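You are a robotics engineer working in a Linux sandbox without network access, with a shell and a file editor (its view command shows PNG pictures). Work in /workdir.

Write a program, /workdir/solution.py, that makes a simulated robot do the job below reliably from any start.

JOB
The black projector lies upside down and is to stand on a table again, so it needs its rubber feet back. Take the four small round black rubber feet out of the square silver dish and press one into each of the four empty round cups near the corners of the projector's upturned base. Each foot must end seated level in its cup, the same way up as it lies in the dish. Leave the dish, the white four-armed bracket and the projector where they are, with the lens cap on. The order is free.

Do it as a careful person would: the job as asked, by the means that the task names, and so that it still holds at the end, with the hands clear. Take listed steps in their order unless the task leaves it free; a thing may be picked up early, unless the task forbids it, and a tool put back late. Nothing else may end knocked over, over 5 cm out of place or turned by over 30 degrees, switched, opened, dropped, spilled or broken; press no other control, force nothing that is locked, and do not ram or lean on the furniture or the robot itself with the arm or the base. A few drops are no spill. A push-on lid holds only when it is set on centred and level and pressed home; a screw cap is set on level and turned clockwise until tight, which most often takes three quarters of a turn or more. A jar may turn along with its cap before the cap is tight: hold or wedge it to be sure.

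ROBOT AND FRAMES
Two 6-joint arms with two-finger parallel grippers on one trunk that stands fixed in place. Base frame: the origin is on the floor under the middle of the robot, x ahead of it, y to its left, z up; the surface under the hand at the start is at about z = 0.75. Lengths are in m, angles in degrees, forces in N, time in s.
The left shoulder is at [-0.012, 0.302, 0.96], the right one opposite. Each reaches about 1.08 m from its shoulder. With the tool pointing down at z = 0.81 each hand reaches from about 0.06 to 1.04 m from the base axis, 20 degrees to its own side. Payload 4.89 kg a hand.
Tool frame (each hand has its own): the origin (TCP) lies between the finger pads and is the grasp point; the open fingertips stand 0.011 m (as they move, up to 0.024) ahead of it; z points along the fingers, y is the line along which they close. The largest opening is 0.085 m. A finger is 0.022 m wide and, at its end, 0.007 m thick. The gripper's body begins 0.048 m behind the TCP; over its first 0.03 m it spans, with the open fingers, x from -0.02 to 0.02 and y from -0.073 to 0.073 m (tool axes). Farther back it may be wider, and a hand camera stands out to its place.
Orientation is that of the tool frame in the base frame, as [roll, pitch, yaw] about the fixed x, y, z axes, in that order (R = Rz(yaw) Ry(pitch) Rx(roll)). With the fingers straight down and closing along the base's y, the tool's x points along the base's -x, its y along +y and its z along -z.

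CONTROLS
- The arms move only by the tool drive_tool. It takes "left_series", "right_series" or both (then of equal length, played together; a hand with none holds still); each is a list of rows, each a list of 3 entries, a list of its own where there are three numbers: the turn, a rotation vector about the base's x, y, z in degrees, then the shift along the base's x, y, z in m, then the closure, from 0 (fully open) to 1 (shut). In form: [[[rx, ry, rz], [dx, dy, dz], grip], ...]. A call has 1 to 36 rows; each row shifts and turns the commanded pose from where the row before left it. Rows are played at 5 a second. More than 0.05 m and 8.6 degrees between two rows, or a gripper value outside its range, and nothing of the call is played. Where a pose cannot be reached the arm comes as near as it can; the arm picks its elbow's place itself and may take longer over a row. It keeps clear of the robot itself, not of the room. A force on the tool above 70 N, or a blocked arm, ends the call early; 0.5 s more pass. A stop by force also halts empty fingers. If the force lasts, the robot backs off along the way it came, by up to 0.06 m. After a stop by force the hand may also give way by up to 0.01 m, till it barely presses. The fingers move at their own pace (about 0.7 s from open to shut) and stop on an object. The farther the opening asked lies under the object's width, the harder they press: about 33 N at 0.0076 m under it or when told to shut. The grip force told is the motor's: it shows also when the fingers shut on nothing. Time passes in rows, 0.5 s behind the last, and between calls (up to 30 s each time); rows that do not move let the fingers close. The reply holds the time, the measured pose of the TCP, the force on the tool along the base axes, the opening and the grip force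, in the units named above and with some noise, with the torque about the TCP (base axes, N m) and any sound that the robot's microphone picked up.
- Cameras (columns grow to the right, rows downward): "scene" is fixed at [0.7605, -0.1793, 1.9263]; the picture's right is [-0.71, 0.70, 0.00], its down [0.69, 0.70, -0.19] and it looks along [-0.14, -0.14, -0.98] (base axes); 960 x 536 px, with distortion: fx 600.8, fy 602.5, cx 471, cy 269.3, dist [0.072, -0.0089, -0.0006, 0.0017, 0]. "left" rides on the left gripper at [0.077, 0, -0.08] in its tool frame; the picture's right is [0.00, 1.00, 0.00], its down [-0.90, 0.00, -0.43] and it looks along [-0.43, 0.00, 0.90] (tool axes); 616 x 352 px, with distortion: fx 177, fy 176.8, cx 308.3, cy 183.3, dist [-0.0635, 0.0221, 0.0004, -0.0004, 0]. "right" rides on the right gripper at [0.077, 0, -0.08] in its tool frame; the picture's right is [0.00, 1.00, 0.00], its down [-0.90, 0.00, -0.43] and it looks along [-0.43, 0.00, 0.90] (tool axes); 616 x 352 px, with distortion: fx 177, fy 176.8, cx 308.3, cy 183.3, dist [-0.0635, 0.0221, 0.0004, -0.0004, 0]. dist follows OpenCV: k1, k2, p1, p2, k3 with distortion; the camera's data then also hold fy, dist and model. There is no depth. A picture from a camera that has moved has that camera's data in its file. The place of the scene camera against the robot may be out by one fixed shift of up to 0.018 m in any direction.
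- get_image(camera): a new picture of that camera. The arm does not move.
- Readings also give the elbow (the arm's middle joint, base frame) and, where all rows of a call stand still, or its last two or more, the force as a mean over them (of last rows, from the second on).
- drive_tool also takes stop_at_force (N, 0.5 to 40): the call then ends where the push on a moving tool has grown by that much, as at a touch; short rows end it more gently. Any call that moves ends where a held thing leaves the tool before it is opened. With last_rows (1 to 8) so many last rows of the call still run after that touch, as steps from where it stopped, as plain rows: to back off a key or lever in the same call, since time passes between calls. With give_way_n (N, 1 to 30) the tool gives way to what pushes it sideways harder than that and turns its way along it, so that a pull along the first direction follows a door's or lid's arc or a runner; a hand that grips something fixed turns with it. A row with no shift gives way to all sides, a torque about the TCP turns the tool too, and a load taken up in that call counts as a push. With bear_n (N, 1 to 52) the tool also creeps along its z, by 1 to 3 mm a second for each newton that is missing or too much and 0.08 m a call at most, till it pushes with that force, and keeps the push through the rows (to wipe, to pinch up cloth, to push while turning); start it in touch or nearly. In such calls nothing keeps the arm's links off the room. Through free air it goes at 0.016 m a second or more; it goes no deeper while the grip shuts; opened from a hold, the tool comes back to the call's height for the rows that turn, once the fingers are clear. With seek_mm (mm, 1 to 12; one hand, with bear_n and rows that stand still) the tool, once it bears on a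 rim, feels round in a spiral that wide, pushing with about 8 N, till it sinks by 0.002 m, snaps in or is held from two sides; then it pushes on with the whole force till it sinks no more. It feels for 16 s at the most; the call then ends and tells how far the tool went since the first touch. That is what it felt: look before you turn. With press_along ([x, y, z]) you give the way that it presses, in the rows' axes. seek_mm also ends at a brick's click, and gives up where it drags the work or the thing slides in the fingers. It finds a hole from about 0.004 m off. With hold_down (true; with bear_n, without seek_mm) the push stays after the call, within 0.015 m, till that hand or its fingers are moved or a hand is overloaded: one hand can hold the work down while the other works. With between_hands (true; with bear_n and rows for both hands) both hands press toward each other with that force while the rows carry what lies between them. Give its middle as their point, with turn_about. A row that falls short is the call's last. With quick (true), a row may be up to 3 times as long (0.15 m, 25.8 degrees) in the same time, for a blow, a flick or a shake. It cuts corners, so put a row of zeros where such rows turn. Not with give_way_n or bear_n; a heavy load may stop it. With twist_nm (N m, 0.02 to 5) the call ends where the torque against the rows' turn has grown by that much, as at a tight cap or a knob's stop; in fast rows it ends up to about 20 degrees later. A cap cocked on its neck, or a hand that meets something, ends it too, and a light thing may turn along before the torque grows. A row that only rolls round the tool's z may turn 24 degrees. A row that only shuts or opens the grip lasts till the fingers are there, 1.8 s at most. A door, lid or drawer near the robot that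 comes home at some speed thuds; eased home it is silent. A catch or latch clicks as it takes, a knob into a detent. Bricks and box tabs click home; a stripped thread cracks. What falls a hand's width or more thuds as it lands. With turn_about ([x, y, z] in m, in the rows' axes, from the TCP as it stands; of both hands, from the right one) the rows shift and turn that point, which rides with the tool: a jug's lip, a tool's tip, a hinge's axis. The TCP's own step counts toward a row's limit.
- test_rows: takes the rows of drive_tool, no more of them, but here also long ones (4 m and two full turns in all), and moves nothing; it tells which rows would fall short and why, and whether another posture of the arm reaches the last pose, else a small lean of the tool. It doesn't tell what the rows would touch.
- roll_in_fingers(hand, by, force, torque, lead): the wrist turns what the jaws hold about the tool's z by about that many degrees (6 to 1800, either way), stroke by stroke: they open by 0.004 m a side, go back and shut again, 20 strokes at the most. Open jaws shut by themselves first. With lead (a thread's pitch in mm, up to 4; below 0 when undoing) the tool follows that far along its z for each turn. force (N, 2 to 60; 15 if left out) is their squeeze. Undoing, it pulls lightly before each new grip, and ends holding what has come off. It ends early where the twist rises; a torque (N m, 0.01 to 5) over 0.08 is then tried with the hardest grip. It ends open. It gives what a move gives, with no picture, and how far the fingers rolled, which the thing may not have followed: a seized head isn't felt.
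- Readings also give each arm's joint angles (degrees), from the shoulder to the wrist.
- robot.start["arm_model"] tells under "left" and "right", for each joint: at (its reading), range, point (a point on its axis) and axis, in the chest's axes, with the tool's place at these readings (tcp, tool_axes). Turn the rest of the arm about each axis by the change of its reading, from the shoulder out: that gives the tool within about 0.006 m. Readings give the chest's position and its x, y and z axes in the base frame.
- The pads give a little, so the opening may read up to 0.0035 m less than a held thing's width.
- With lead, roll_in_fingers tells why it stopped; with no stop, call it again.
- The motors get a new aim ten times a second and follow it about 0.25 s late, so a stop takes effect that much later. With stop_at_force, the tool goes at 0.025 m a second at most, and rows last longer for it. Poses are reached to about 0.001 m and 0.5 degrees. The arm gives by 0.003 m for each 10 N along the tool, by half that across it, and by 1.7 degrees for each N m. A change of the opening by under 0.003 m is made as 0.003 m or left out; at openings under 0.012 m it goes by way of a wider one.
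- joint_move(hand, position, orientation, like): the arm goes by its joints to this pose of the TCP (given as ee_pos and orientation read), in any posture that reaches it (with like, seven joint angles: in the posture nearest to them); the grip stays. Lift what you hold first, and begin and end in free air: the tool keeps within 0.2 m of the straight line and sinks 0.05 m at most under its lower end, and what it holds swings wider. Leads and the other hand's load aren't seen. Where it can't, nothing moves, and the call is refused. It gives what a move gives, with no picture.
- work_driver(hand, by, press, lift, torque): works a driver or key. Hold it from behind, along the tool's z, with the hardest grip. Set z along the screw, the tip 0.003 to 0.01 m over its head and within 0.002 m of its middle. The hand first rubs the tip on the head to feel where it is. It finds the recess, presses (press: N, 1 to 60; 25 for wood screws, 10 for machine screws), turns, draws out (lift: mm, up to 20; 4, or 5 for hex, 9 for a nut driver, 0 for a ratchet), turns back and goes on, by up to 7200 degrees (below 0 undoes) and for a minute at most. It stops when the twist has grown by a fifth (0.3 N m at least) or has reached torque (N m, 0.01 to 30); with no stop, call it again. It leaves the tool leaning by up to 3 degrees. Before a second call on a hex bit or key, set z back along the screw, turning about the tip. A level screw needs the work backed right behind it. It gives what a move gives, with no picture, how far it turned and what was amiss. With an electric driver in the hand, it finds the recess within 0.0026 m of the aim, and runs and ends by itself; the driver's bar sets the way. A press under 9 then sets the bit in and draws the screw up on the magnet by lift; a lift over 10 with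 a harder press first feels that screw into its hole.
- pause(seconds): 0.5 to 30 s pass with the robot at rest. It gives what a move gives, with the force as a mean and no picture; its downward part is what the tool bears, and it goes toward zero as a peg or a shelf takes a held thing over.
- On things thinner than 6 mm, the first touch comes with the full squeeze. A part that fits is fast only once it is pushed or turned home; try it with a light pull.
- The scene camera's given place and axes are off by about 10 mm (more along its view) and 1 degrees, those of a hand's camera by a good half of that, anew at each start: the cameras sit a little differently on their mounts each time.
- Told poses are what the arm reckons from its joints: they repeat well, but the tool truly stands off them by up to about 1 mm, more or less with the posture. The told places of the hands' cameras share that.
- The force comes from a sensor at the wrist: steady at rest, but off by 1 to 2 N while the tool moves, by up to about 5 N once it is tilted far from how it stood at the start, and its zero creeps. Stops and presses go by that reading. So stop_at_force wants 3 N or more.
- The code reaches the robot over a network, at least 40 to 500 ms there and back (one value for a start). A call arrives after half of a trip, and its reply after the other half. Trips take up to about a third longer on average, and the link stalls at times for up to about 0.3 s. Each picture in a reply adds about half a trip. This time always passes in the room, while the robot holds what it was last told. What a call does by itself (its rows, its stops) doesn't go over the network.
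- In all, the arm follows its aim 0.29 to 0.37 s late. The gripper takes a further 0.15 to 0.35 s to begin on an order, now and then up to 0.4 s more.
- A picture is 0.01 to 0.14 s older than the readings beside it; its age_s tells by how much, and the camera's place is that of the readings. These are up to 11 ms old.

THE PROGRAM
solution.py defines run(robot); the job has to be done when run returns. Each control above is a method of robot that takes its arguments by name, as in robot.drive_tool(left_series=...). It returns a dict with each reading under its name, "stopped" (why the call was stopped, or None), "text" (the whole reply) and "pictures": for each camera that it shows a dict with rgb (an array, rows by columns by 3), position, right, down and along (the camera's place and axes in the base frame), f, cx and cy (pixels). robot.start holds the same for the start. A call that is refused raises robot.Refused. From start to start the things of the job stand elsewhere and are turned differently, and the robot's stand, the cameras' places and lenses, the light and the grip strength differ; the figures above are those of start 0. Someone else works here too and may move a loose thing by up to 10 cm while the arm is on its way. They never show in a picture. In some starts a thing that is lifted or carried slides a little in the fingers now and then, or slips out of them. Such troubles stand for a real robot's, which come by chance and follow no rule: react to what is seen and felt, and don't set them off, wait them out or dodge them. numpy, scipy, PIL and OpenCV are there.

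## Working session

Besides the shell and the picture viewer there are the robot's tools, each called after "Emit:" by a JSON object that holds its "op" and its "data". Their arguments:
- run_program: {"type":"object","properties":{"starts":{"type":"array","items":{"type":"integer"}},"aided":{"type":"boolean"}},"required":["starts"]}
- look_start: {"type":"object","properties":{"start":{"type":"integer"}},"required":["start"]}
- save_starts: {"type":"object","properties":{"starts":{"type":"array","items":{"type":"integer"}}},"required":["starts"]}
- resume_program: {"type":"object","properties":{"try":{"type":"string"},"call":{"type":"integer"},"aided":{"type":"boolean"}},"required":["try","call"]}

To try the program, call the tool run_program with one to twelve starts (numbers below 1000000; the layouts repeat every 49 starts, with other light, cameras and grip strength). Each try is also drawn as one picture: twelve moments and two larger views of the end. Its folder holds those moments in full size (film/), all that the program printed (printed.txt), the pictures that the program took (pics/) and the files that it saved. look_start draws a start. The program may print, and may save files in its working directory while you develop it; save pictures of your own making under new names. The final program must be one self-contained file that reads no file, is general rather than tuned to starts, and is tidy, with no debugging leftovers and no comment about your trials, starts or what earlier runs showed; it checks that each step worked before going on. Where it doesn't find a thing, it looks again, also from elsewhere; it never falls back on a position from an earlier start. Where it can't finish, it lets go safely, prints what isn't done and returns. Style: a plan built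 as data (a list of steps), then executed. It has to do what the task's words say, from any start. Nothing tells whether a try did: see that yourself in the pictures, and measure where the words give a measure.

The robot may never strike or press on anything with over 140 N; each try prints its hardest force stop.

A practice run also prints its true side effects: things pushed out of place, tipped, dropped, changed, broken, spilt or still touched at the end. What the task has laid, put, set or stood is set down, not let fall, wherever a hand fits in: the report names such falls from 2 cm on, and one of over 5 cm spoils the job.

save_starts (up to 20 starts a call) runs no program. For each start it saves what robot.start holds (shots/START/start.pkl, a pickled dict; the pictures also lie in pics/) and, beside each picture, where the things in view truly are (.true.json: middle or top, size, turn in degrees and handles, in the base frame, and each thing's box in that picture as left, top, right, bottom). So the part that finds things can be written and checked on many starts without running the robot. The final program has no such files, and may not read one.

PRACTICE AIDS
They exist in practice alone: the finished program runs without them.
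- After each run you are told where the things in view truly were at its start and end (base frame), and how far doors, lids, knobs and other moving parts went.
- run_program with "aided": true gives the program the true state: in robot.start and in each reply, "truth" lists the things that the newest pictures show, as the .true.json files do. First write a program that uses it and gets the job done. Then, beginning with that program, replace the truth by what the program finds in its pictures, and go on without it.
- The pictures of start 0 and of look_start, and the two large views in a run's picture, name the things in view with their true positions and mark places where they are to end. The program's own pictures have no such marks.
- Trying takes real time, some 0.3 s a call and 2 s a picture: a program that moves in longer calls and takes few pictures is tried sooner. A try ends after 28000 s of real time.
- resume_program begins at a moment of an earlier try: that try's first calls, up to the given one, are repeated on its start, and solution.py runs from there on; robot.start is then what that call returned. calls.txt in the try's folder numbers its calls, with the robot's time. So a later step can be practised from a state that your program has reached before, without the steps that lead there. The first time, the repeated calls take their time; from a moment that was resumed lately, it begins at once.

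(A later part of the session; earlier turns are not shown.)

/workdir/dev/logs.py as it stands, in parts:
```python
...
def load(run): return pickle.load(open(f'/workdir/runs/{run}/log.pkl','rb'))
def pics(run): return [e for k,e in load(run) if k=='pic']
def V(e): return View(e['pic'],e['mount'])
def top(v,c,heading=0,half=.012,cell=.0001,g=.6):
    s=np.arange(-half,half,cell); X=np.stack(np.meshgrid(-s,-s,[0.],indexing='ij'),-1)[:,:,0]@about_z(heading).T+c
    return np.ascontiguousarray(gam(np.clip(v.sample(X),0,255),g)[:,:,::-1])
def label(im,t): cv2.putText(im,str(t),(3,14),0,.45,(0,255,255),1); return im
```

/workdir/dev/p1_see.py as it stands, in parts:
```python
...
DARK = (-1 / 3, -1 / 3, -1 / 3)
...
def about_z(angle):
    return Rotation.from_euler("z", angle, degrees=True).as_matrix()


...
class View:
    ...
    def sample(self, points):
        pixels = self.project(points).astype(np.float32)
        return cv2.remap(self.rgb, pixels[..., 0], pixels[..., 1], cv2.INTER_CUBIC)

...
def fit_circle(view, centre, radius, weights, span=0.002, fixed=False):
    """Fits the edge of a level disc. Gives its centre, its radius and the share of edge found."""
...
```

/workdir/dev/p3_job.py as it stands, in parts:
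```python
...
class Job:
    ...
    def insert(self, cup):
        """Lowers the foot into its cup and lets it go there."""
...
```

```bash
cd /workdir; cat dev/p3_job.py; cat dev/hook.py; cat dev/build.sh; cat dev/logs.py; cat dev/sumrun.sh
```

```text
# ---------------------------------------------------------------- the job

LEANS = (LEAN, LEAN + 8)
CUP_SWINGS = (12, 20, 30, 45, 60, 80, 100, 120)
FOOT_SWINGS = CUP_SWINGS + (150, 180, 210, 240, 270, 300)
PRESS_FORCE = 45.0
CARRY_OVER_TABLE, CARRY_OVER_BASE, CARRY_PACE = 0.768, 0.877, 0.018
# Views of the dish: turn, tilt, and the fingertips' place ahead, aside and above its middle.
CALIBRATION_VIEWS = ((0, 40, (-0.05, 0, 0.08)), (0, 40, (-0.055, 0, 0.025)), (0, 40, (-0.09, 0.03, 0.03)),
                     (30, 40, (-0.055, -0.03, 0.025)), (30, 15, (-0.045, 0, 0.025)),
                     (70, 15, (-0.045, 0, 0.03)), (0, 15, (-0.045, 0, 0.025)))


# A cup as measured: its centre, the hand's heading and tilt there, and the felt height of the base.
Target = collections.namedtuple("Target", "centre heading tilt level")


class Job:
    """What is known of the room, and the steps of the work."""

    def __init__(self, robot):
        self.robot = robot
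        self.arms = [Arm(robot, "right"), Arm(robot, "left")]
        self.arm = None
        self.dish = self.projector = None
        self.held = None
        self.target = None
        self.seated = set()

    # Finding things

    def scene(self):
        return View(self.robot.get_image(camera="scene")["pictures"]["scene"])

    def survey(self):
        for arm in self.arms:
            arm.park()
        view = self.scene()
        self.projector = see_projector(view, (0.75, 0.0), 0.65, 0.0015)
        self.dish, score = see_dish(view, (0.6, 0.0), 0.42)
        if self.projector is None or score < 0.3:
            raise Trouble("the dish or the projector is not in sight")

    def overview(self):
        arm = self.arm
        middle = self.dish.point((0, 0), 1.0)
        heading = arm.heading_at(middle, 20)
        arm.travel(middle - 0.02 * about_z(heading)[:, 0], heading, LEAN)
        view = arm.look()
        dish, score = see_dish(view, self.dish.xy, 0.16)
        projector = see_projector(view, self.projector.xy, 0.3)
        dbg('overview', round(score, 2), tdish(dish), tproj(projector))  #dbg
        if score < 0.3:
            raise Trouble("the dish is not in sight")
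        self.dish = dish
        if projector is None:
            self.find_projector()
        else:
            self.projector = projector

    def find_projector(self, pace=0.04):
        arm = self.arm
        for back, height in ((0.11, 0.94), (0.15, 1.0), (0.2, 1.05)):
            middle = self.projector.point((0, 0.02), height)
            headings = [arm.heading_at(middle, swing) for swing in CUP_SWINGS]
            poses = [(middle - back * about_z(heading)[:, 0], heading, arm.tilt) for heading in headings]
            arm.travel(*min(poses, key=lambda pose: max(0.5, arm.strain(*pose))), pace=pace)
            projector = see_projector(arm.look(), self.projector.xy, 0.3)
            dbg('projector', tproj(projector))  #dbg
            if projector is not None:
                self.projector = projector
                return
        raise Trouble("the projector is not in sight")

    # Choosing arm and heading

    def way_to_cup(self, arm, cup, tilts=LEANS):
        """Cost, heading and tilt of the easiest way for an arm to work at a cup."""
        centre = self.projector.point(CUPS[cup], CUP_RIM)
        ways = []
        for swing, tilt in itertools.product(CUP_SWINGS, tilts):
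            heading = arm.heading_at(centre, swing)
            strain = max(arm.strain(centre + about_z(heading) @ offset, heading, tilt)
                         for offset in ([0.004, 0, -0.03], [0.004, 0, 0.03], [-0.05, 0, 0.03]))
            ways.append((strain + swing / 600 + abs(tilt - LEAN) / 60, heading, tilt))
        return min(ways)

    def way_to_foot(self, arm, point, tilt):
        """Cost and heading of the easiest way for an arm to take a foot, clear of the projector."""
        ways = []
        for swing in FOOT_SWINGS:
            heading = arm.heading_at(point, swing)
            poses = [point + about_z(heading) @ offset for offset in ([0, 0, 0], [-0.025, 0, 0.014])]
            room = min(arm.clearance(p, heading, tilt, self.projector) for p in poses)
            strain = max(arm.strain(p, heading, tilt) for p in poses)
            ways.append((strain + abs(swing - 20) / 1000 + max(0.0, 0.03 - room) / 0.025, heading))
        return min(ways)

    def share_out(self, cups):
        """Which arm does which cup."""
        costs = {}
        for arm, cup in itertools.product(self.arms, cups):
            at_cup, _, tilt = self.way_to_cup(arm, cup)
            costs[arm, cup] = max(at_cup, self.way_to_foot(arm, self.dish.point((0, 0), DISH_FLOOR), tilt)[0])

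        def total(choice):
            each = [costs[pair] for pair in zip(choice, cups)]
            return sum(cost + 10 * (cost > 1.1) for cost in each) + 0.4 * len(set(choice) - {self.arm})
        choice = min(itertools.product(self.arms, repeat=len(cups)), key=total)
        dbg('share', *['%s %.2f cup %d/%d dish %d;' % (a.side[0], costs[a, c], a.swing_at(self.projector.point(CUPS[c], 0), self.way_to_cup(a, c)[1]) + .5, self.way_to_cup(a, c)[2], a.swing_at(self.dish.xy, self.way_to_foot(a, self.dish.point((0, 0), DISH_FLOOR), self.way_to_cup(a, c)[2])[1]) + .5) for a, c in zip(choice, cups)])  #dbg
        return dict(zip(cups, choice))

    def use(self, arm):
        for other in self.arms:
            if other is not arm:
                other.park()
        self.arm = arm

    def look_from_near(self, target, heading, tilt, offset):
        arm = self.arm
        point = at_height(target, DISH_FLOOR) + about_z(heading) @ offset
        while point[2] < CLEAR_HEIGHT and arm.clearance(point, heading, tilt, self.projector) < 0.015:
            point[2] += 0.01
        way = [(arm.point + part * (point - arm.point), arm.heading + part * (heading - arm.heading),
                arm.tilt + part * (tilt - arm.tilt)) for part in np.linspace(0, 1, 12)]
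        if min(arm.clearance(*pose, self.projector) for pose in way) > 0.012:
            arm.move(point, heading, tilt)
        else:
            arm.travel(point, heading, tilt)
        return arm.look()

    # The steps

    def calibrate(self, arm):
        """Finds how the hand camera really sits, from views of the feet in the dish."""
        self.use(arm)
        self.overview()
        middle = self.dish.point((0, 0), DISH_FLOOR)
        sightings, feet, mount = [], None, np.zeros(6)
        swing = arm.swing_at(middle, self.way_to_foot(arm, middle, LEAN)[1])
        for turn, tilt, offset in CALIBRATION_VIEWS:
            heading = arm.heading_at(middle, swing + (turn if swing < 200 else -turn))
            view = self.look_from_near(middle, heading, tilt, offset).mounted(mount)
            dish, score = see_dish(view, self.dish.xy, 0.03)
            seen = see_feet(view, dish) if score > 0.2 else []
            dbg('  cal', round(score, 2), tdish(dish), len(seen), round(arm.point[2], 3))  #dbg
            if not seen:
                continue
            if feet is None:
                feet = np.array(seen)
            shifts = [s - f for s in seen for f in feet if apart(s, f) < 0.016]
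            for centre in seen:
                gaps = np.linalg.norm(feet + (np.median(shifts, 0) if shifts else 0) - centre, axis=1)
                if gaps.min() < 0.005:
                    sightings.append((view, gaps.argmin(), view.project(centre)))

            def misses(x):
                spots = x[6:].reshape(-1, 3)
                return np.concatenate([v.mounted(x[:6]).project(spots[k]) - pixel for v, k, pixel in sightings]
                                      + [x[:3] * 30, x[3:6] * 15, (spots[:, 2] - DISH_FLOOR - FOOT_HEIGHT / 2) * 150])
            fit = least_squares(misses, np.append(mount, feet), x_scale=0.001, loss="soft_l1", f_scale=0.4)
            mount, feet = fit.x[:6], fit.x[6:].reshape(-1, 3)
        if len({id(view) for view, _, _ in sightings}) < 5:
            raise Trouble("too few views of the feet to check the camera")
        rms = fit.fun[:2 * len(sightings)].std()
        dbg('calibrated', arm.side, len(sightings), round(rms, 2), mm(mount[:3]), np.degrees(mount[3:]).round(2), [tfoot(f) for f in feet])  #dbg
        if rms > 0.5:
            raise Trouble("the views of the feet disagree")
        arm.mount, arm.calibrated = mount, True

    def sight_cup(self, guess):
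        """The cup's centre from its brass insert or, where its floor glares, from that. Else None."""
        view = self.arm.look()
        for radius in (BRASS_RADIUS, CUP_RADIUS):
            centre, size, share = fit_circle(view, guess, radius, BRASS, span=0.0025)
            dbg('  cup', tcup(centre), 'vs guess', mm(centre - guess)[:2], mm(size), round(share, 2))  #dbg
            if share > 0.8 and apart(centre, guess) < 0.005 and min(abs(size - BRASS_RADIUS), abs(size - CUP_RADIUS)) < 0.0005:
                return centre
        return None

    def measure(self, cup):
        """Finds the cup's centre by sight and the height of the base beside it by touch."""
        self.use(self.share_out([c for c in CUPS if c not in self.seated])[cup])
        arm = self.arm
        if not arm.calibrated:
            self.calibrate(arm)
        arm.move(grip=SHUT)
        self.find_projector()
        guess = self.projector.point(CUPS[cup], CUP_FLOOR)
        _, heading, tilt = self.way_to_cup(arm, cup)
        arm.travel(at_height(guess, CLEAR_HEIGHT) - 0.04 * about_z(heading)[:, 0], heading, tilt)
        sights = []
        for offset in ([-0.045, 0, 0.011], [-0.03, 0.015, 0.011], [-0.027, -0.01, 0.011]):
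            arm.move(guess + about_z(heading) @ offset)
            sights.append(self.sight_cup(guess))
        sights = [centre for centre in sights if centre is not None]
        if not sights:
            raise Trouble("the cup is not in sight")
        centre = np.median(sights, 0)
        arm.move(self.beside(cup, CARRY_OVER_BASE), rest=0)
        arm.move(self.beside(cup, BASE + 0.005))
        level = arm.touch(0.01)[2]
        dbg('  level', mm(level - BASE), 'local', mm(self.projector.local(centre) - CUPS[cup]))  #dbg
        self.target = Target(centre, heading, tilt, level)

    def beside(self, cup, z):
        x, y = CUPS[cup]
        return self.projector.point((x - 0.004 * np.sign(x), y - 0.028 * np.sign(y)), z)

    def fetch(self, cup):
        """Takes a foot out of the dish."""
        arm, tilt = self.arm, self.target.tilt
        arm.rise(grip=OPEN)
        known = self.projector
        self.overview()
        if apart(known.xy, self.projector.xy) > 0.012:
            raise Trouble("the projector has been moved")
        self.projector = known
        middle = self.dish.point((0, 0), DISH_FLOOR)
        view = self.look_from_near(middle, self.way_to_foot(arm, middle, tilt)[1], tilt, (-0.045, 0, 0.03))
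        self.dish, score = see_dish(view, self.dish.xy, 0.03)
        feet = see_feet(view, self.dish) if score > 0.2 else []
        if not feet:
            raise Trouble("no foot is in the dish")
        (cost, heading), foot = min(((self.way_to_foot(arm, at_height(f, DISH_FLOOR), tilt), f) for f in feet), key=lambda o: o[0])
        view = self.look_from_near(foot, heading, tilt, (-0.025, 0, 0.014))
        foot, radius, share = fit_circle(view, foot, FOOT_RADIUS, DARK, span=0.003)
        dbg('foot', len(feet), tfoot(foot), mm(radius), round(share, 2), 'cost', round(cost, 2))  #dbg
        if share < 0.7:
            raise Trouble("the foot is not where it was")
        axes = about_z(heading)
        goal = foot + 0.0001 * axes[:, 0]
        arm.move(at_height(goal, DISH_FLOOR + 0.014), rest=0)
        arm.move(at_height(goal, DISH_FLOOR + 0.008))
        floor = arm.touch(0.013)[2]
        if abs(floor - DISH_FLOOR) > 0.003:
            raise Trouble("the fingers met something above the dish's floor")
        arm.settle(at_height(goal, floor + 0.0004))
        arm.move(grip=PINCH, rest=2)
        offset = foot - arm.measured()
        dbg('grip floor', mm(floor - DISH_FLOOR), 'up', mm(arm.measured()[2] - floor), 'foot at', mm(axes.T @ offset), arm.reading('width'), arm.reading('gripper_force'))  #dbg
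        if not arm.holds_foot():
            raise Trouble("the fingers missed the foot")
        arm.rise(CARRY_OVER_TABLE, pace=0.007, rest=1)
        centre, radius, share = fit_circle(arm.look(), arm.measured() + offset, FOOT_RADIUS, DARK, span=0.003, fixed=True)
        self.held = axes.T @ (centre - arm.measured())
        dbg('held', mm(self.held), round(share, 2), 'true', theld(arm))  #dbg
        if not arm.holds_foot():
            raise Trouble("the foot stayed in the dish")

    def hazard(self, start, end):
        """How bad a stretch is for a foot that may fall: flat, open ground is best."""
        points = np.linspace(start, end, 40)
        local = self.projector.local(points)
        on_base = (outside(local, FLAT_BASE) == 0) & (outside(local, LENS_HUMP) > 0)
        by_wall = np.min([outside(local, box) for box in PROJECTOR_BOXES], 0) < 0.03
        by_edge = points[:, 0] < self.dish.xy[0] - 0.025
        return apart(start, end) * np.mean(np.where(on_base, 0.15, 0.2 + by_wall + by_edge))

    def carry(self, cup):
        """Brings the foot to just before its cup, low over the table and over the base."""
        arm, target = self.arm, self.target
        start = arm.point
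        end = at_height(target.centre, CARRY_OVER_BASE) - 0.025 * about_z(target.heading)[:, 0]
        swing = arm.swing_at(start, arm.heading)
        ways = [self.projector.point(local, CARRY_OVER_BASE)
                for local in itertools.product(np.linspace(-0.105, 0.105, 9), np.linspace(-0.045, 0.09, 6))]
        via = min(ways + [end], key=lambda way: self.hazard(start, way) + self.hazard(way, end))
        climb = start
        for point in np.linspace(start, at_height(via, start[2]), 40):
            pose = point, arm.heading_at(point, swing), arm.tilt
            if arm.clearance(*pose, self.projector) < 0.018 or arm.strain(*pose) > 0.8:
                break
            climb = point
        dbg('carry low', mm(apart(start, climb)), 'high', mm(apart(climb, via)), mm(apart(via, end)), 'via', self.projector.local(via))  #dbg
        arm.move(climb, arm.heading_at(climb, swing), pace=CARRY_PACE, rest=0)
        arm.rise(CARRY_OVER_BASE, pace=CARRY_PACE)
        part = apart(climb, via) / (apart(climb, via) + apart(via, end))
        turned = swing + part * (arm.swing_at(end, target.heading) - swing)
        arm.move(via, arm.heading_at(via, turned), pace=CARRY_PACE, rest=0)
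        arm.move(end, target.heading, pace=CARRY_PACE)
        centre = self.sight_cup(target.centre)
        dbg('  held', theld(arm), arm.reading('gripper_force'))  #dbg
        if centre is None or apart(centre, target.centre) > 0.001:
            raise Trouble("the cup is not where it was")

    def insert(self, cup):
        """Lowers the foot into its cup and lets it go there."""
        arm, target = self.arm, self.target
        axes, rim = about_z(target.heading), target.level + CUP_RIM - BASE
        arm.move(at_height(target.centre, arm.point[2]), pace=0.015, rest=0)
        for ahead, aside in ((0, 0), (1, 0), (-1, 0), (0, 1), (0, -1), (0, 0)):
            goal = target.centre + axes @ [0.0011 * ahead - self.held[0], 0.0009 * aside, 0]
            arm.settle(at_height(goal, rim + 0.005))
            got = arm.touch(0.009)
            dbg('  try', ahead, aside, mm(axes.T @ (got - goal))[:2], 'over rim', mm(got[2] - rim), theld(arm, True))  #dbg
            if not arm.holds_foot():
                raise Trouble("the foot is gone from the fingers")
            if got[2] < rim + 0.0006:
                break
        arm.move(grip=AJAR, rest=2)
        arm.shift(up=0.01, pace=0.005, rest=0)

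    def press(self, cup):
        """Presses the foot home and checks how it sits."""
        arm, centre = self.arm, self.target.centre
        arm.shift(ahead=-0.025)  #dbg
        arm.look(); dbg('  released', tseat(centre))  #dbg
        arm.move(at_height(centre, CUP_RIM + 0.01), grip=SHUT)
        arm.settle(at_height(centre, CUP_RIM + 0.007), within=0.0006)
        first = arm.touch(0.011)
        top, idle = arm.point, arm.reading("ft_force")[2]
        force = 0.0
        for _ in range(6):
            if force > PRESS_FORCE - 3 or top[2] - arm.point[2] > 0.04:
                break
            arm.shift(up=-max(0.0015, min(0.01, (PRESS_FORCE - force) / 2500)), pace=0.003, rest=2, yields=True)
            force = arm.reading("ft_force")[2] - idle + 2
        dbg('  pressed', round(force, 1), mm(arm.measured() - centre), arm.reading('ft_force'))  #dbg
        arm.move(top + 0.004 * UP, pace=0.01)
        top = arm.touch(0.011)[2]
        arm.rise(CUP_RIM + 0.01)
        arm.move(at_height(centre, CUP_RIM + 0.01) - 0.027 * about_z(arm.heading)[:, 0])
        arm.look()
        dbg('  height', mm(first[2] - self.target.level), mm(top - self.target.level), tseat(centre))  #dbg
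        self.seated.add(cup)


def run(robot):
    job = Job(robot)
    job.survey()
    shares = job.share_out(list(CUPS))
    for arm in job.arms[::-1]:
        if arm in shares.values():
            job.calibrate(arm)
    for cup in sorted(CUPS, key=lambda c: shares[c] is not job.arm):
        try:
            dbg('==', cup, job.arm.reply['clock'])
            for step in (job.measure, job.fetch, job.carry, job.insert, job.press):
                step(cup)
        except Trouble as trouble:
            arm = job.arm
            dbg('TROUBLE', step.__name__, trouble, 'at', arm.measured(), job.projector.local(arm.measured()), arm.reading('width'))
            arm.look(); dbg(tall())
            arm.rise(arm.point[2] + 0.012, grip=OPEN)
            arm.shift(ahead=-0.03, up=0.005); arm.look(); dbg(tall())
            arm.rise(0.93); arm.look(); dbg(tall())
            arm.park(); job.scene(); job.scene(); dbg(tall())
            job.seated.add(cup)
    for arm in job.arms:
        arm.park()
    job.scene()


# ---- development only
import pickle, sys
np.set_printoptions(precision=4, suppress=True, linewidth=200)
LOG, TRUE = [], {'now': [], 'all': {}}
def dbg(*a): LOG.append(('say', ' '.join(map(str, a))))
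def mm(v): return (np.asarray(v) * 1000).round(1)
def _named(n): return [t for t in TRUE['now'] if n in t['name']]
def _near(n, p, key='centre'):
    T = _named(n)
    return min(T, key=lambda t: np.linalg.norm(np.array(t[key]) - p)) if T else None
def tdish(d):
    t = TRUE['all'].get('screw dish')
    return None if not t or d is None else (mm(d.xy - t['centre'][:2]).tolist(), d.yaw)
def tproj(d):
    t = TRUE['all'].get('projector')
    return d and (t and (mm(d.xy - t['centre'][:2]).tolist(), round((d.yaw - t['yaw'] + 180) % 360 - 180, 1)) or 'found')
def tfoot(p):
    t = _near('rubber foot', p); return t and mm(p - t['centre']).tolist()
def tcup(p):
    t = _near('foot cup', p, 'top'); return t and mm(p - t['top'])[:2].tolist()
def theld(arm, fresh=False):
    if fresh and TRUE['all']: arm.look()
    t = _near('rubber foot', arm.measured())
    return t and (mm(about_z(arm.heading).T @ (t['centre'] - arm.measured())).tolist(), t['tilt'])
def tseat(p):
    t, c = _near('rubber foot', p), _near('foot cup', p, 'top')
    return t and c and (mm(np.array(t['centre']) - c['top']).tolist(), t['tilt'])
def tall(): return [(t['centre'], t['tilt']) for t in _named('rubber foot')]
class Spy:
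    def __init__(s, r): s._r = r; s.last = r.start; s._note(r.start)
    def __getattr__(s, k): return getattr(s._r, k)
    def _note(s, L):
        if 'truth' in L:
            TRUE['now'] = L['truth']; TRUE['all'].update({t['name']: t for t in L['truth']})
    def drive_tool(s, **k):
        s.last = s._r.drive_tool(**k)
        heard = [x for x in s.last if 'sound' in x or 'heard' in x or 'microphone' in x]
        if heard: dbg('SOUND', [(x, s.last[x]) for x in heard], s.last['clock'])
        return s.last
    def get_image(s, camera):
        L = s._r.get_image(camera=camera); s._note(L)
        f = sys._getframe(1); names = []
        while f and len(names) < 4: names.append(f.f_code.co_name); f = f.f_back
        arm = sys._getframe(1).f_locals.get('self')
        if 'theld' not in names:
            LOG.append(('pic', dict(where=names, cam=camera, pic=L['pictures'][camera], truth=L.get('truth'), mount=getattr(arm, 'mount', np.zeros(6)),
                                    point=arm.measured() if hasattr(arm, 'measured') else None, heading=getattr(arm, 'heading', None), tilt=getattr(arm, 'tilt', None), grip=getattr(arm, 'grip', None), clock=s.last.get('clock'))))
        return L
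_run = run
def run(robot):
    try: _run(Spy(robot))
    finally:
        pickle.dump(LOG, open('log.pkl', 'wb')); open('dbg.txt', 'w').write('\n'.join(e for k, e in LOG if k == 'say') + '\n')
#!/bin/bash
# build.sh dev | final
cd /workdir/dev
if [ "$1" = final ]; then cat p1_see.py p2_arm.py p3_job.py | grep -v '#dbg$' > ../solution.py
else cat p1_see.py p2_arm.py p3_job.py hook.py > ../solution.py; fi
cat p1_see.py p2_arm.py p3_job.py hook.py > /tmp/sol.py
python3 -m py_compile ../solution.py && wc -l ../solution.py
import sys,pickle; sys.path[:0]=['/tmp','/workdir/dev']
from sol import *; from view import grid,gam,crop
def load(run): return pickle.load(open(f'/workdir/runs/{run}/log.pkl','rb'))
def pics(run): return [e for k,e in load(run) if k=='pic']
def V(e): return View(e['pic'],e['mount'])
def top(v,c,heading=0,half=.012,cell=.0001,g=.6):
    s=np.arange(-half,half,cell); X=np.stack(np.meshgrid(-s,-s,[0.],indexing='ij'),-1)[:,:,0]@about_z(heading).T+c
    return np.ascontiguousarray(gam(np.clip(v.sample(X),0,255),g)[:,:,::-1])
def label(im,t): cv2.putText(im,str(t),(3,14),0,.45,(0,255,255),1); return im
#!/bin/bash
# sumrun.sh NNN pattern
for d in /workdir/runs/$1_start*; do echo "--- $(basename $d)"; grep -E "$2" $d/dbg.txt | cut -c1-${3:-200}; done
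```

```bash
cd /workdir; cat > /tmp/a.py <<'E'
import sys; sys.path.insert(0,'/workdir/dev')
from logs import *
for e in pics('015_start4')[:26]:
    t=[x for x in (e['truth'] or []) if 'dish' in x['name']]
    print(e['where'][1:3], e['cam'], None if e['point'] is None else e['point'].round(3), None if e['heading'] is None else round(e['heading']), e['tilt'] and round(e['tilt']), t and (t[0]['centre'], t[0].get('yaw')), e['clock'])
E
python3 /tmp/a.py; head -24 runs/015_start4/dbg.txt | cut -c1-200; cat runs/015_start4/printed.txt | head
```

```text
['survey', 'run'] scene None None None ([0.53, -0.05, 0.756], -90.0) 7.0
['overview', 'calibrate'] right [ 0.5   -0.075  1.   ] 59 40 ([0.53, -0.05, 0.756], -90.0) 16.4
['look_from_near', 'calibrate'] right [ 0.557 -0.016  0.832] 219 40 ([0.53, -0.05, 0.756], -90.0) 23.1
['look_from_near', 'calibrate'] right [ 0.561 -0.013  0.777] 219 40 ([0.53, -0.05, 0.756], -90.0) 24.7
['look_from_near', 'calibrate'] right [ 0.606 -0.015  0.782] 219 40 ([0.53, -0.05, 0.756], -90.0) 26.3
['look_from_near', 'calibrate'] right [0.51  0.014 0.778] 249 40 ([0.53, -0.05, 0.756], -90.0) 28.8
['look_from_near', 'calibrate'] right [ 0.534 -0.006  0.798] 249 15 ([0.53, -0.05, 0.756], -90.0) 31.0
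['look_from_near', 'calibrate'] right [ 0.503 -0.006  0.883] 289 15 ([0.53, -0.05, 0.756], -90.0) 35.9
['look_from_near', 'calibrate'] right [ 0.553 -0.02   0.788] 219 15 ([0.53, -0.05, 0.756], -90.0) 41.7
['find_projector', 'measure'] right [ 0.388 -0.273  0.94 ] 82 15 ([0.53, -0.05, 0.756], -90.0) 50.8
['sight_cup', 'measure'] right [ 0.551 -0.495  0.876] 116 40 ([0.53, -0.05, 0.756], -90.0) 56.4
['sight_cup', 'measure'] right [ 0.531 -0.488  0.876] 116 40 ([0.53, -0.05, 0.756], -90.0) 57.6
['sight_cup', 'measure'] right [ 0.552 -0.474  0.876] 116 40 ([0.53, -0.05, 0.756], -90.0) 58.8
['overview', 'fetch'] right [ 0.507 -0.065  1.001] 59 40 ([0.53, -0.05, 0.756], -90.0) 70.2
['find_projector', 'overview'] right [ 0.532 -0.416  0.94 ] 37 40 ([0.53, -0.05, 0.756], -90.0) 73.3
['look_from_near', 'fetch'] right [ 0.561 -0.063  0.786] 159 40 ([0.53, -0.05, 0.756], -90.0) 79.9
['look_from_near', 'fetch'] right [ 0.535 -0.041  0.769] 161 40 ([0.53, -0.05, 0.756], -90.0) 81.3
['fetch', 'run'] right [ 0.513 -0.033  0.769] 161 40 ([0.529, -0.052, 0.756], -90.0) 93.3
['sight_cup', 'carry'] right [ 0.54  -0.477  0.877] 116 40 ([0.529, -0.052, 0.756], -90.0) 103.4
['press', 'run'] right [ 0.541 -0.477  0.879] 116 40 ([0.529, -0.052, 0.756], -90.0) 116.9
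['press', 'run'] right [ 0.541 -0.479  0.878] 116 40 ([0.529, -0.052, 0.756], -90.0) 131.5
['find_projector', 'measure'] right [ 0.533 -0.416  0.94 ] 37 40 ([0.529, -0.052, 0.756], -90.0) 137.8
['sight_cup', 'measure'] right [ 0.518 -0.333  0.877] 136 40 ([0.529, -0.052, 0.756], -90.0) 143.4
['sight_cup', 'measure'] right [ 0.496 -0.333  0.876] 136 40 ([0.529, -0.052, 0.756], -90.0) 144.6
['sight_cup', 'measure'] right [ 0.512 -0.313  0.876] 136 40 ([0.529, -0.052, 0.756], -90.0) 145.8
['overview', 'fetch'] right [ 0.52  -0.067  1.001] 58 40 ([0.529, -0.052, 0.756], -90.0) 156.9
share r 0.23 cup 120/40 dish 120; r 0.26 cup 120/40 dish 120; r 0.17 cup 45/40 dish 120; r 0.17 cup 45/40 dish 120;
overview 0.48 ([-12.0, 2.0], 12.0) ([-194.6, 151.4], -152.6)
  cal 0.78 ([6.0, -2.0], 0.0) 4 0.834
  cal 0.88 ([6.0, 0.0], 0.0) 4 0.779
  cal 0.88 ([0.0, -2.0], 84.0) 3 0.784
  cal 0.85 ([0.0, -4.0], 6.0) 4 0.779
  cal 0.69 ([0.0, -2.0], 84.0) 4 0.799
  cal 0.77 ([0.0, -2.0], 0.0) 3 0.884
  cal 0.58 ([-4.0, -4.0], 0.0) 4 0.789
calibrated right 26 0.1 [  3.   -0.5 -10.6] [ 0.69  0.58 -1.32] [[0.2, -0.9, 0.5], [0.2, -0.6, 0.5], [0.4, -0.8, 0.5], [0.5, -0.5, 0.6]]
== lens side rear 41.7
share r 1.62 cup 100/40 dish 180; r 1.62 cup 100/40 dish 180; r 1.62 cup 120/40 dish 180; r 1.62 cup 120/40 dish 180;
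projector ([2.8, -0.6], -0.1)
  cup [1.2, -1.5] vs guess [-1.8 -0.2] 6.3 0.96
  cup [1.6, -1.6] vs guess [-1.4 -0.3] 6.4 0.96
  cup [1.2, -1.6] vs guess [-1.7 -0.3] 6.5 0.92
  level 0.4 local [ 1.7 -0.2]
overview 0.38 ([-10.0, 4.0], 12.0) None
projector ([0.8, 0.6], 0.0)
foot 3 [1.2, -0.8, 0.3] 4.9 0.94 cost 0.11
grip floor 0.4 up 0.1 foot at [-0.1  0.1  2. ] 0.0099 25.7
held [-0.5  0.6  2. ] 0.58 true ([0.8, 0.4, 2.4], 0)
carry low 49.1 high 224.2 215.5 via [-0.0263 -0.045 ]
  cup [1.3, -2.0] vs guess [ 0.1 -0.4] 6.5 0.94
share r 0.23 cup 120/40 dish 120; r 0.26 cup 120/40 dish 120; r 0.17 cup 45/40 dish 120; r 0.17 cup 45/40 dish 120;
overview 0.48 ([-12.0, 2.0], 12.0) ([-194.6, 151.4], -152.6)
  cal 0.78 ([6.0, -2.0], 0.0) 4 0.834
  cal 0.88 ([6.0, 0.0], 0.0) 4 0.779
  cal 0.88 ([0.0, -2.0], 84.0) 3 0.784
  cal 0.85 ([0.0, -4.0], 6.0) 4 0.779
  cal 0.69 ([0.0, -2.0], 84.0) 4 0.799
  cal 0.77 ([0.0, -2.0], 0.0) 3 0.884
  cal 0.58 ([-4.0, -4.0], 0.0) 4 0.789
calibrated right 26 0.1 [  3.   -0.5 -10.6] [ 0.69  0.58 -1.32] [[0.2, -0.9, 0.5], [0.2, -0.6, 0.5], [0.4, -0.8, 0.5], [0.5, -0.5, 0.6]]
```

```bash
cd /workdir; python3 - <<'E'
import json
t=json.load(open('shots/4/pics/000_scene.true.json')) if __import__('os').path.exists('shots/4/pics/000_scene.true.json') else None
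import glob
print(glob.glob('shots/4/*')+glob.glob('shots/4/pics/*'))
for x in (t if isinstance(t,list) else t.get('things',t)): print(x)
E
```

```text
['shots/4/start.pkl', 'shots/4/pics', 'shots/4/pics/000_scene.png', 'shots/4/pics/000_left.json', 'shots/4/pics/000_left.png', 'shots/4/pics/000_scene.json', 'shots/4/pics/000_scene.true.json', 'shots/4/pics/000_right.true.json', 'shots/4/pics/000_right.png', 'shots/4/pics/000_left.true.json', 'shots/4/pics/000_right.json']
{'name': 'lens side rear foot cup', 'top': [0.529, -0.453, 0.865], 'size': [0.012, 0.012], 'yaw': -164.0}
{'name': 'lens side front foot cup', 'top': [0.486, -0.301, 0.865], 'size': [0.012, 0.012], 'yaw': -164.0}
{'name': 'vent side rear foot cup', 'top': [0.749, -0.391, 0.865], 'size': [0.012, 0.012], 'yaw': -164.0}
{'name': 'vent side front foot cup', 'top': [0.706, -0.238, 0.865], 'size': [0.012, 0.012], 'yaw': -164.0}
{'name': 'screw dish', 'centre': [0.53, -0.05, 0.756], 'size': [0.09, 0.09, 0.012], 'yaw': -90.0, 'tilt': 0, 'foot_top_z': [0.75, 0.762], 'box': [491, 179, 530, 214]}
{'name': 'projector', 'centre': [0.613, -0.33, 0.81], 'size': [0.32, 0.281, 0.12], 'yaw': -164.0, 'tilt': 0, 'foot_top_z': [0.75, 0.87], 'box': [372, 193, 523, 337]}
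{'name': 'lens cap', 'centre': [0.492, -0.203, 0.822], 'size': [0.09, 0.09, 0.008], 'yaw': -164.0, 'tilt': 90, 'foot_top_z': [0.777, 0.867], 'box': [449, 190, 474, 215]}
{'name': 'ceiling bracket', 'centre': [1.156, -0.29, 0.775], 'size': [0.141, 0.141, 0.003], 'yaw': -90.0, 'tilt': 0, 'foot_top_z': [0.774, 0.776], 'box': [558, 401, 618, 466]}
{'name': 'tilt foot', 'centre': [0.572, -0.242, 0.857], 'size': [0.018, 0.018, 0.018], 'yaw': -164.0, 'tilt': 0, 'foot_top_z': [0.848, 0.866], 'box': [462, 222, 469, 230]}
{'name': 'focus ring', 'centre': [0.495, -0.212, 0.822], 'handles': [[0.495, -0.213, 0.822]], 'moves': 'turns', 'axis': [-0.27, 0.96, 0.0], 'pivot': [0.496, -0.218, 0.822], 'now': 20.0, 'shut_open': [0.0, 120.0], 'box': [447, 193, 472, 215]}
{'name': 'dust filter', 'centre': [0.758, -0.319, 0.817], 'size': [0.007, 0.051, 0.074], 'yaw': -164.0, 'tilt': 0, 'foot_top_z': [0.78, 0.855], 'handles': [[0.758, -0.319, 0.852]], 'box': [476, 291, 490, 308]}
```

```bash
cd /workdir; grep -n -A6 TROUBLE runs/015_start0/dbg.txt | cut -c1-260; cat > /tmp/a.py <<'E'
import sys; sys.path.insert(0,'/workdir/dev')
from logs import *
P=pics('015_start0')
idx=[i for i,e in enumerate(P) if e['where'][1]=='run' or e['cam']=='scene']
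print([(i,P[i]['where'][:2],P[i]['cam'],P[i]['clock']) for i in idx])
E
python3 /tmp/a.py
```

```text
73:TROUBLE carry the right arm stopped: stopped in row 30 (right hand): the held thing left the tool; the commanded pose is now the measured one at [ 0.7356 -0.3219  0.8774] [-0.1034 -0.0205] 0.0056
74-[([0.538, -0.472, 0.868], 0), ([0.514, -0.315, 0.868], 0), ([0.548, -0.082, 0.756], 0), ([0.718, -0.307, 0.862], 0)]
75-[([0.538, -0.472, 0.868], 0), ([0.514, -0.315, 0.868], 0), ([0.548, -0.082, 0.756], 0), ([0.718, -0.307, 0.862], 0)]
76-[([0.538, -0.472, 0.868], 0), ([0.514, -0.315, 0.868], 0), ([0.548, -0.082, 0.756], 0), ([0.718, -0.307, 0.862], 0)]
77-[([0.538, -0.472, 0.868], 0), ([0.514, -0.315, 0.868], 0), ([0.548, -0.082, 0.756], 0), ([0.718, -0.307, 0.862], 0)]
78-== vent side front 330.4
79-share r 0.14 cup 30/40 dish 150;
[(0, ['scene', 'survey'], 'scene', 6.9), (49, ['look', 'run'], 'right', 320.0), (50, ['look', 'run'], 'right', 322.9), (51, ['look', 'run'], 'right', 324.1), (52, ['scene', 'run'], 'scene', 330.4), (53, ['scene', 'run'], 'scene', 330.4), (66, ['scene', 'run'], 'scene', 445.4)]
```

```bash
cd /workdir; cat > /tmp/a.py <<'E'
import sys; sys.path.insert(0,'/workdir/dev')
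from logs import *
P=pics('015_start0')
f=np.array([0.718,-0.307,0.864])
ims=[]
for i in (0,52):
    ims.append(label(top(V(P[i]),f,0,.15,.001),i))
d=np.abs(V(P[52]).rgb/2+V(P[53]).rgb/2-V(P[0]).rgb)
v=V(P[52]); v.rgb=np.clip(d*6,0,255); ims.append(label(top(v,f,0,.15,.001,g=1),'diff x6'))
prev=[i for i,e in enumerate(P) if e['where'][1]=='find_projector']
print(prev)
for i in (50,51,prev[-1]):
    ims.append(label(top(V(P[i]),f,0,.06,.0004),i))
cv2.imwrite('/tmp/o.png',np.vstack([np.hstack([x[:300,:300] for x in ims[:3]]),np.hstack([x[:300,:300] for x in ims[3:]])]))
E
python3 /tmp/a.py
```

```text
[2, 18, 29, 40, 45, 54, 59]
```

View /tmp/o.png

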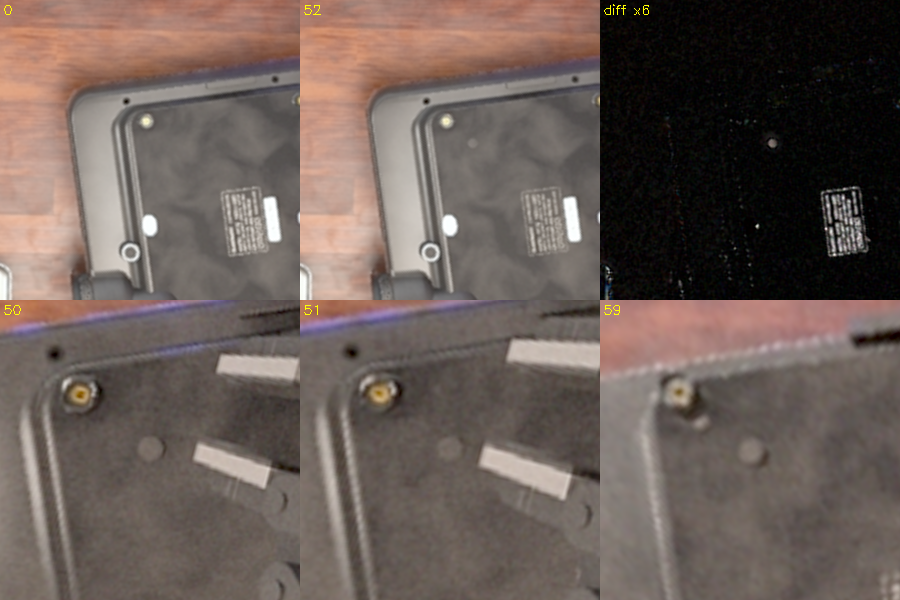

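```bash
cd /workdir
cat runs/015_start*/dbg.txt | grep -E "^grip|^held|  try|  held" | sed -e 's/grip floor/G/' -e 's/foot at//' | cut -c1-90 | awk '/^G/{printf "\n"} {printf "%s | ", $0}' | sed -E 's/ +/ /g' | cut -c1-250
```

```text
G 0.4 up 0.7 [-0.1 -0.2 1.4] 0.0104 20.0 | held [-0.4 0.2 1.4] 0.65 true ([-1.2, -0.1, 1.4], 0) | held ([-0.9, 0.3, 1.9], 0) 19.8 | try 0 0 [0.1 0.1] over rim -0.1 ([-1.3, -0.0, 1.5], 0) | 
G 0.5 up 0.7 [-0.3 -0.4 1.3] 0.0099 19.9 | held [-0.5 0.1 1.3] 0.48 true ([-0.8, -0.6, 1.1], 0) | held ([-0.6, 0.2, -0.1], 0) 14.6 | try 0 0 [-0.3 -0.1] over rim -0.0 ([-1.0, 0.6, 0.4], 0) | 
G -0.0 up 0.5 [-0.4 0. 2. ] 0.0104 20.9 | held [-0.1 0.3 2. ] 0.48 true ([0.0, 0.2, 2.1], 0) | 
G -0.1 up 0.6 [-0.2 0.2 2. ] 0.0104 20.1 | held [-0.9 0.4 2. ] 0.6 true ([-0.3, 0.6, 1.8], 1) | held ([-0.8, -1.1, 1.2], 2) 15.5 | try 0 0 [ 0.1 -0.2] over rim 0.9 ([-0.4, 0.0, 1.8], 2) | try 1 0 [-0.1 -0.1] over rim 1.0 ([-0.5, -0.8, 1.7], 2) | try 
G -0.2 up 0.4 [-0.1 0. 2.3] 0.0105 17.7 | held [-0.7 -0. 2.3] 0.5 true ([-0.4, 0.6, 2.1], 0) | held ([-0.2, -0.3, 3.1], 1) 17.4 | try 0 0 [ 0.3 -0.1] over rim 0.1 ([-0.3, 0.1, 2.3], 1) | 
G -0.2 up 0.4 [-0.2 0. 2.3] 0.0105 27.5 | held [ 0.1 -0.4 2.3] 0.58 true ([0.0, 0.8, 2.3], 0) | held ([0.1, -0.3, 2.9], 0) 27.6 | try 0 0 [-0.1 -0. ] over rim -0.1 ([0.1, -0.2, 2.2], 0) | 
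G -0.2 up 0.3 [ 0.4 -0.3 2.4] 0.01 27.9 | held [ 0.3 -0.1 2.4] 0.6 true ([0.8, 0.5, 2.9], 0) | held ([0.2, 0.7, 2.7], 0) 27.5 | try 0 0 [-0.6 -0.2] over rim 0.3 ([0.8, 0.1, 2.8], 0) | 
G -0.3 up 0.3 [0.1 0.3 2.5] 0.0105 28.3 | held [-0.4 -0.4 2.5] 0.56 true ([-0.1, 0.8, 2.8], 0) | held ([-0.3, 0.1, 2.7], 1) 28.6 | try 0 0 [0. 0.3] over rim 0.2 ([-0.4, 0.5, 2.9], 1) | 
G 0.7 up 0.3 [ 0. -0.1 1.5] 0.0104 27.2 | held [-0. 1.5 1.5] 0.31 true ([-0.7, -0.7, 1.3], 1) | held ([-0.2, 0.8, 2.3], 0) 28.3 | try 0 0 [ 0.3 -0.3] over rim -0.2 ([-0.7, 0.9, 1.6], 0) | 
G 0.7 up 0.1 [ 0.1 -0.3 1.7] 0.01 26.4 | held [-0. 1.4 1.7] 0.35 true ([-0.8, -0.3, 1.3], 0) | held ([0.1, 0.8, 1.2], 0) 23.1 | try 0 0 [ 0.3 -0.3] over rim -0.1 ([0.2, 0.4, 0.6], 0) | 
G 0.2 up 0.4 [0.1 0.3 1.9] 0.01 26.9 | held [0.3 0.1 1.9] 0.65 true ([0.2, -0.2, 2.1], 0) | held ([0.3, -0.4, 1.8], 0) 26.4 | try 0 0 [0.1 0.2] over rim -0.1 ([0.6, -0.3, 0.7], 0) | 
G 0.3 up 0.3 [-0.2 -0.3 1.9] 0.0104 26.7 | held [-0.6 -0.2 1.9] 0.58 true ([-0.3, 0.1, 1.8], 0) | held ([0.0, 0.6, 2.5], 0) 27.2 | try 0 0 [-0. -0.3] over rim 0.0 ([-0.2, 0.7, 2.6], 0) | 
G 0.4 up 0.2 [0.2 0.3 1.9] 0.0104 25.2 | held [0.4 0.4 1.9] 0.42 true ([-0.0, 0.2, 1.9], 0) | held ([0.3, -0.2, 2.2], 0) 25.5 | try 0 0 [-0.3 -0.3] over rim -0.3 ([-0.0, 0.2, 2.6], 0) | 
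G 0.3 up 0.4 [-0.4 0.2 1.8] 0.0104 25.5 | held [-0.2 0.6 1.8] 0.4 true ([-0.8, 0.5, 2.4], 0) | held ([-0.0, -0.3, 1.8], 1) 25.3 | try 0 0 [-0.1 -0.1] over rim -0.0 ([-0.2, -0.1, 2.5], 1) | 
G 0.3 up 0.5 [-0.4 -0. 1.7] 0.0104 24.9 | held [-0.9 0.5 1.7] 0.23 true ([-0.1, 0.5, 1.7], 1) | held ([-0.8, 0.4, 1.6], 1) 24.9 | try 0 0 [ 0.3 -0.1] over rim -0.0 ([-0.5, 0.2, 1.4], 1) | 
G 0.3 up 0.5 [-0.2 -0.1 1.7] 0.0104 25.4 | held [0.1 0.7 1.7] 0.33 true ([-0.2, -0.0, 2.0], 0) | held ([-0.2, 0.0, 1.6], 0) 25.2 | try 0 0 [-0.4 -0.4] over rim -0.2 ([0.4, -0.1, 1.6], 0) | 
G 0.4 up 0.1 [-0.1 0.1 2. ] 0.0099 25.7 | held [-0.5 0.6 2. ] 0.58 true ([0.8, 0.4, 2.4], 0) | held ([1.1, -0.2, 2.1], 0) 25.6 | try 0 0 [-0.2 -0.3] over rim 0.3 ([1.2, -0.2, 2.3], 0) | 
G 0.6 up 0.0 [ 0. -0.3 1.9] 0.0099 25.8 | held [-0.5 -2.1 1.9] 0.23 true ([1.5, 0.0, 1.6], 1) | held ([1.5, 0.6, 2.0], 0) 25.6 | try 0 0 [ 0.1 -0. ] over rim 0.0 ([1.9, 0.2, 2.5], 0) | 
G 0.2 up 0.7 [-0.2 0.3 1.6] 0.0103 26.6 | held [-0.6 0.6 1.6] 0.6 true ([1.0, 0.2, 2.0], 0) | held ([0.4, 1.0, 1.7], 9) 26.5 | try 0 0 [-0.7 0.2] over rim 0.1 ([0.6, -0.1, 1.1], 9) | 
G 0.3 up 0.6 [0.2 0.1 1.6] 0.0103 26.1 | held [-0.6 0.5 1.6] 0.56 true ([1.3, 0.4, 1.7], 0) | held ([0.4, 0.4, 1.8], 0) 26.1 | try 0 0 [-0.5 -0.2] over rim 0.0 ([1.1, 0.3, 1.1], 0) | 
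G 0.2 up 0.2 [-0.4 0.1 2.1] 0.0101 26.0 | held [-1.1 0.2 2.1] 0.54 true ([-0.8, -0.9, 2.2], 1) | held ([-0.9, 0.3, 2.0], 1) 25.2 | try 0 0 [0.2 0.4] over rim 0.1 ([-0.5, 0.3, 2.5], 1) | 
G 0.3 up 0.4 [0.1 0.2 1.8] 0.0104 26.6 | held [-0.3 -0.7 1.8] 0.56 true ([-0.7, 0.1, 2.1], 0) | held ([-0.7, 0.5, 2.0], 0) 26.0 | try 0 0 [-0.4 -0.1] over rim -0.0 ([-0.2, 0.3, 1.7], 0) | 
G 0.3 up 0.4 [0.5 0.2 1.8] 0.0101 25.2 | held [0. 0.6 1.8] 0.54 true ([0.0, -0.5, 1.8], 0) | held ([-0.4, 0.3, 1.4], 1) 25.0 | try 0 0 [0.4 0.1] over rim 0.1 ([-0.4, -0.3, 1.4], 1) | 
```

```bash
cd /workdir; tail -22 runs/015_start0/dbg.txt | cut -c1-170; grep -hE "released|pressed|height" runs/015_start[1-4]/dbg.txt | paste - - - | sed -E 's/ +/ /g' | cut -c1-190
```

```text
[([0.538, -0.472, 0.868], 0), ([0.514, -0.315, 0.868], 0), ([0.548, -0.082, 0.756], 0), ([0.718, -0.307, 0.862], 0)]
== vent side front 330.4
share r 0.14 cup 30/40 dish 150;
projector ([0.6, 0.6], -0.1)
  cup [0.4, 0.8] vs guess [ 0.4 -0.5] 3.4 1.0
  cup [0.3, 0.7] vs guess [ 0.4 -0.7] 3.3 1.0
  cup [0.4, 0.8] vs guess [ 0.4 -0.6] 3.4 1.0
  level 0.3 local [-0.3  0.6]
overview 0.51 ([6.0, 0.0], 0.0) None
projector ([1.0, 1.3], -0.2)
foot 1 [0.0, 0.3, 0.3] 5.0 1.0 cost 0.16
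grip floor -0.1 up 0.6 foot at [-0.2  0.2  2. ] 0.0104 20.1
held [-0.9  0.4  2. ] 0.6 true ([-0.3, 0.6, 1.8], 1)
carry low 46.9 high 214.4 41.5 via [-0.0525 -0.045 ]
  cup [0.4, 0.8] vs guess [-0.   0.1] 3.4 1.0
  held ([-0.8, -1.1, 1.2], 2) 15.5
  try 0 0 [ 0.1 -0.2] over rim 0.9 ([-0.4, 0.0, 1.8], 2)
  try 1 0 [-0.1 -0.1] over rim 1.0 ([-0.5, -0.8, 1.7], 2)
  try -1 0 [-0.2 -0. ] over rim -0.0 ([-0.4, -0.3, 1.7], 2)
  released ([0.0, 0.0, 3.0], 0)
  pressed 44.8 [ 0.3 -0.   4.5] [-5.2  3.3 43.1]
  height 11.4 11.3 ([0.0, 0.0, 3.0], 0)
 released ([0.0, 0.0, 3.0], 0)	 pressed 43.7 [0.1 0.4 3.8] [-5. -1.8 41. ]	 height 11.6 11.4 ([0.0, 0.0, 3.0], 0)
 released ([0.0, 1.0, 3.0], 0)	 pressed 43.0 [0.3 0.5 3.7] [-7.1 1.2 40.6]	 height 11.0 11.1 ([0.0, 1.0, 3.0], 0)
 released ([0.0, 0.0, 3.0], 0)	 pressed 51.4 [0.5 0.4 4.1] [-8.4 -0.7 50.6]	 height 11.4 11.4 ([0.0, 0.0, 3.0], 0)
 released ([0.0, 0.0, 3.0], 0)	 pressed 51.1 [ 0.7 -0.6 4. ] [-9.1 -1.5 50.3]	 height 11.3 11.5 ([0.0, 0.0, 3.0], 0)
 released ([0.0, -1.0, 4.0], 9)	 pressed 42.3 [ 0.2 -0.3 4.6] [-3.3 0.1 43.1]	 height 10.9 11.0 ([-1.0, -1.0, 3.0], 0)
 released ([0.0, 0.0, 3.0], 0)	 pressed 42.5 [ 1. -0.6 4.6] [-3.1 0.4 42.9]	 height 11.0 11.0 ([0.0, 0.0, 3.0], 0)
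 released ([0.0, 0.0, 3.0], 0)	 pressed 43.6 [-0.3 0.4 4.4] [-5. -0.4 47.2]	 height 11.2 11.2 ([0.0, 0.0, 3.0], 0)
 released ([0.0, 0.0, 3.0], 0)	 pressed 42.9 [ 0.2 -0.6 4.6] [-6. 0.2 46.5]	 height 11.3 11.3 ([0.0, 0.0, 3.0], 0)
 released ([0.0, -1.0, 4.0], 12)	 pressed 43.6 [ 0.4 -0.3 4.7] [-3.4 -1. 44.6]	 height 11.1 11.0 ([0.0, -1.0, 3.0], 0)
 released ([1.0, 0.0, 3.0], 8)	 pressed 43.3 [ 0.8 -0.4 4.7] [-4.1 -1.3 44.6]	 height 11.3 11.0 ([1.0, 0.0, 3.0], 0)
 released ([1.0, 0.0, 4.0], 13)	 pressed 44.5 [ 0.2 -0.5 4.6] [-7.8 -3.7 45.8]	 height 11.2 11.1 ([0.0, 0.0, 3.0], 0)
 released ([0.0, -1.0, 4.0], 12)	 pressed 44.1 [ 0.8 -0.4 4.6] [-7.1 -3.7 45.7]	 height 11.3 11.2 ([0.0, -1.0, 3.0], 0)
 released ([1.0, 0.0, 3.0], 0)	 pressed 50.1 [-0.4 0.3 4.6] [-6.4 3.4 49.7]	 height 11.3 11.5 ([1.0, 0.0, 3.0], 0)
 released ([-1.0, 0.0, 4.0], 10)	 pressed 50.1 [ 0.9 -0.7 4.3] [-3.7 -0.8 49.5]	 height 11.5 11.5 ([0.0, 0.0, 3.0], 0)
 released ([1.0, 0.0, 3.0], 0)	 pressed 45.1 [-0.3 0.3 5.1] [-7.2 5.3 43.9]	 height 11.5 11.3 ([1.0, 0.0, 3.0], 0)
 released ([1.0, -1.0, 4.0], 13)	 pressed 45.6 [0.6 0.1 5.1] [-5.7 2.4 44.8]	 height 11.1 11.3 ([0.0, -1.0, 3.0], 0)
```

```bash
cd /workdir; cat > /tmp/a.py <<'E'
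import sys; sys.path.insert(0,'/workdir/dev')
from logs import *
ims=[]
for s in range(6):
    P=pics(f'015_start{s}')
    pr=[e for e in P if e['where'][1]=='press'][1::2]
    row=[]
    for e in pr[:3]:
        c=e['point']+0.027*about_z(e['heading'])[:,0]; c[2]=.870
        v=V(e); cc,r,sh=fit_circle(v,c,.005,DARK,fixed=True)
        m=v.sample([[c+[dx,dy,0] for dx in(-.002,0,.002) for dy in (-.002,0,.002)]])[0].mean(0)
        row.append(label(top(v,c,e['heading'],.012,.00016),str(m.astype(int))))
    e=[e for e in P if e['where'][1]=='sight_cup'][0]; c=e['point']+0.045*about_z(e['heading'])[:,0]; c[2]=.865
    m=V(e).sample([[c+[dx,dy,0] for dx in(-.002,0,.002) for dy in (-.002,0,.002)]])[0].mean(0)
    row.append(label(top(V(e),c,e['heading'],.012,.00016),str(m.astype(int))))
    ims.append(np.vstack([x[:150,:150] for x in row]))
cv2.imwrite('/tmp/o.png',np.hstack(ims))
E
python3 /tmp/a.py
```

```text
(no output)
```

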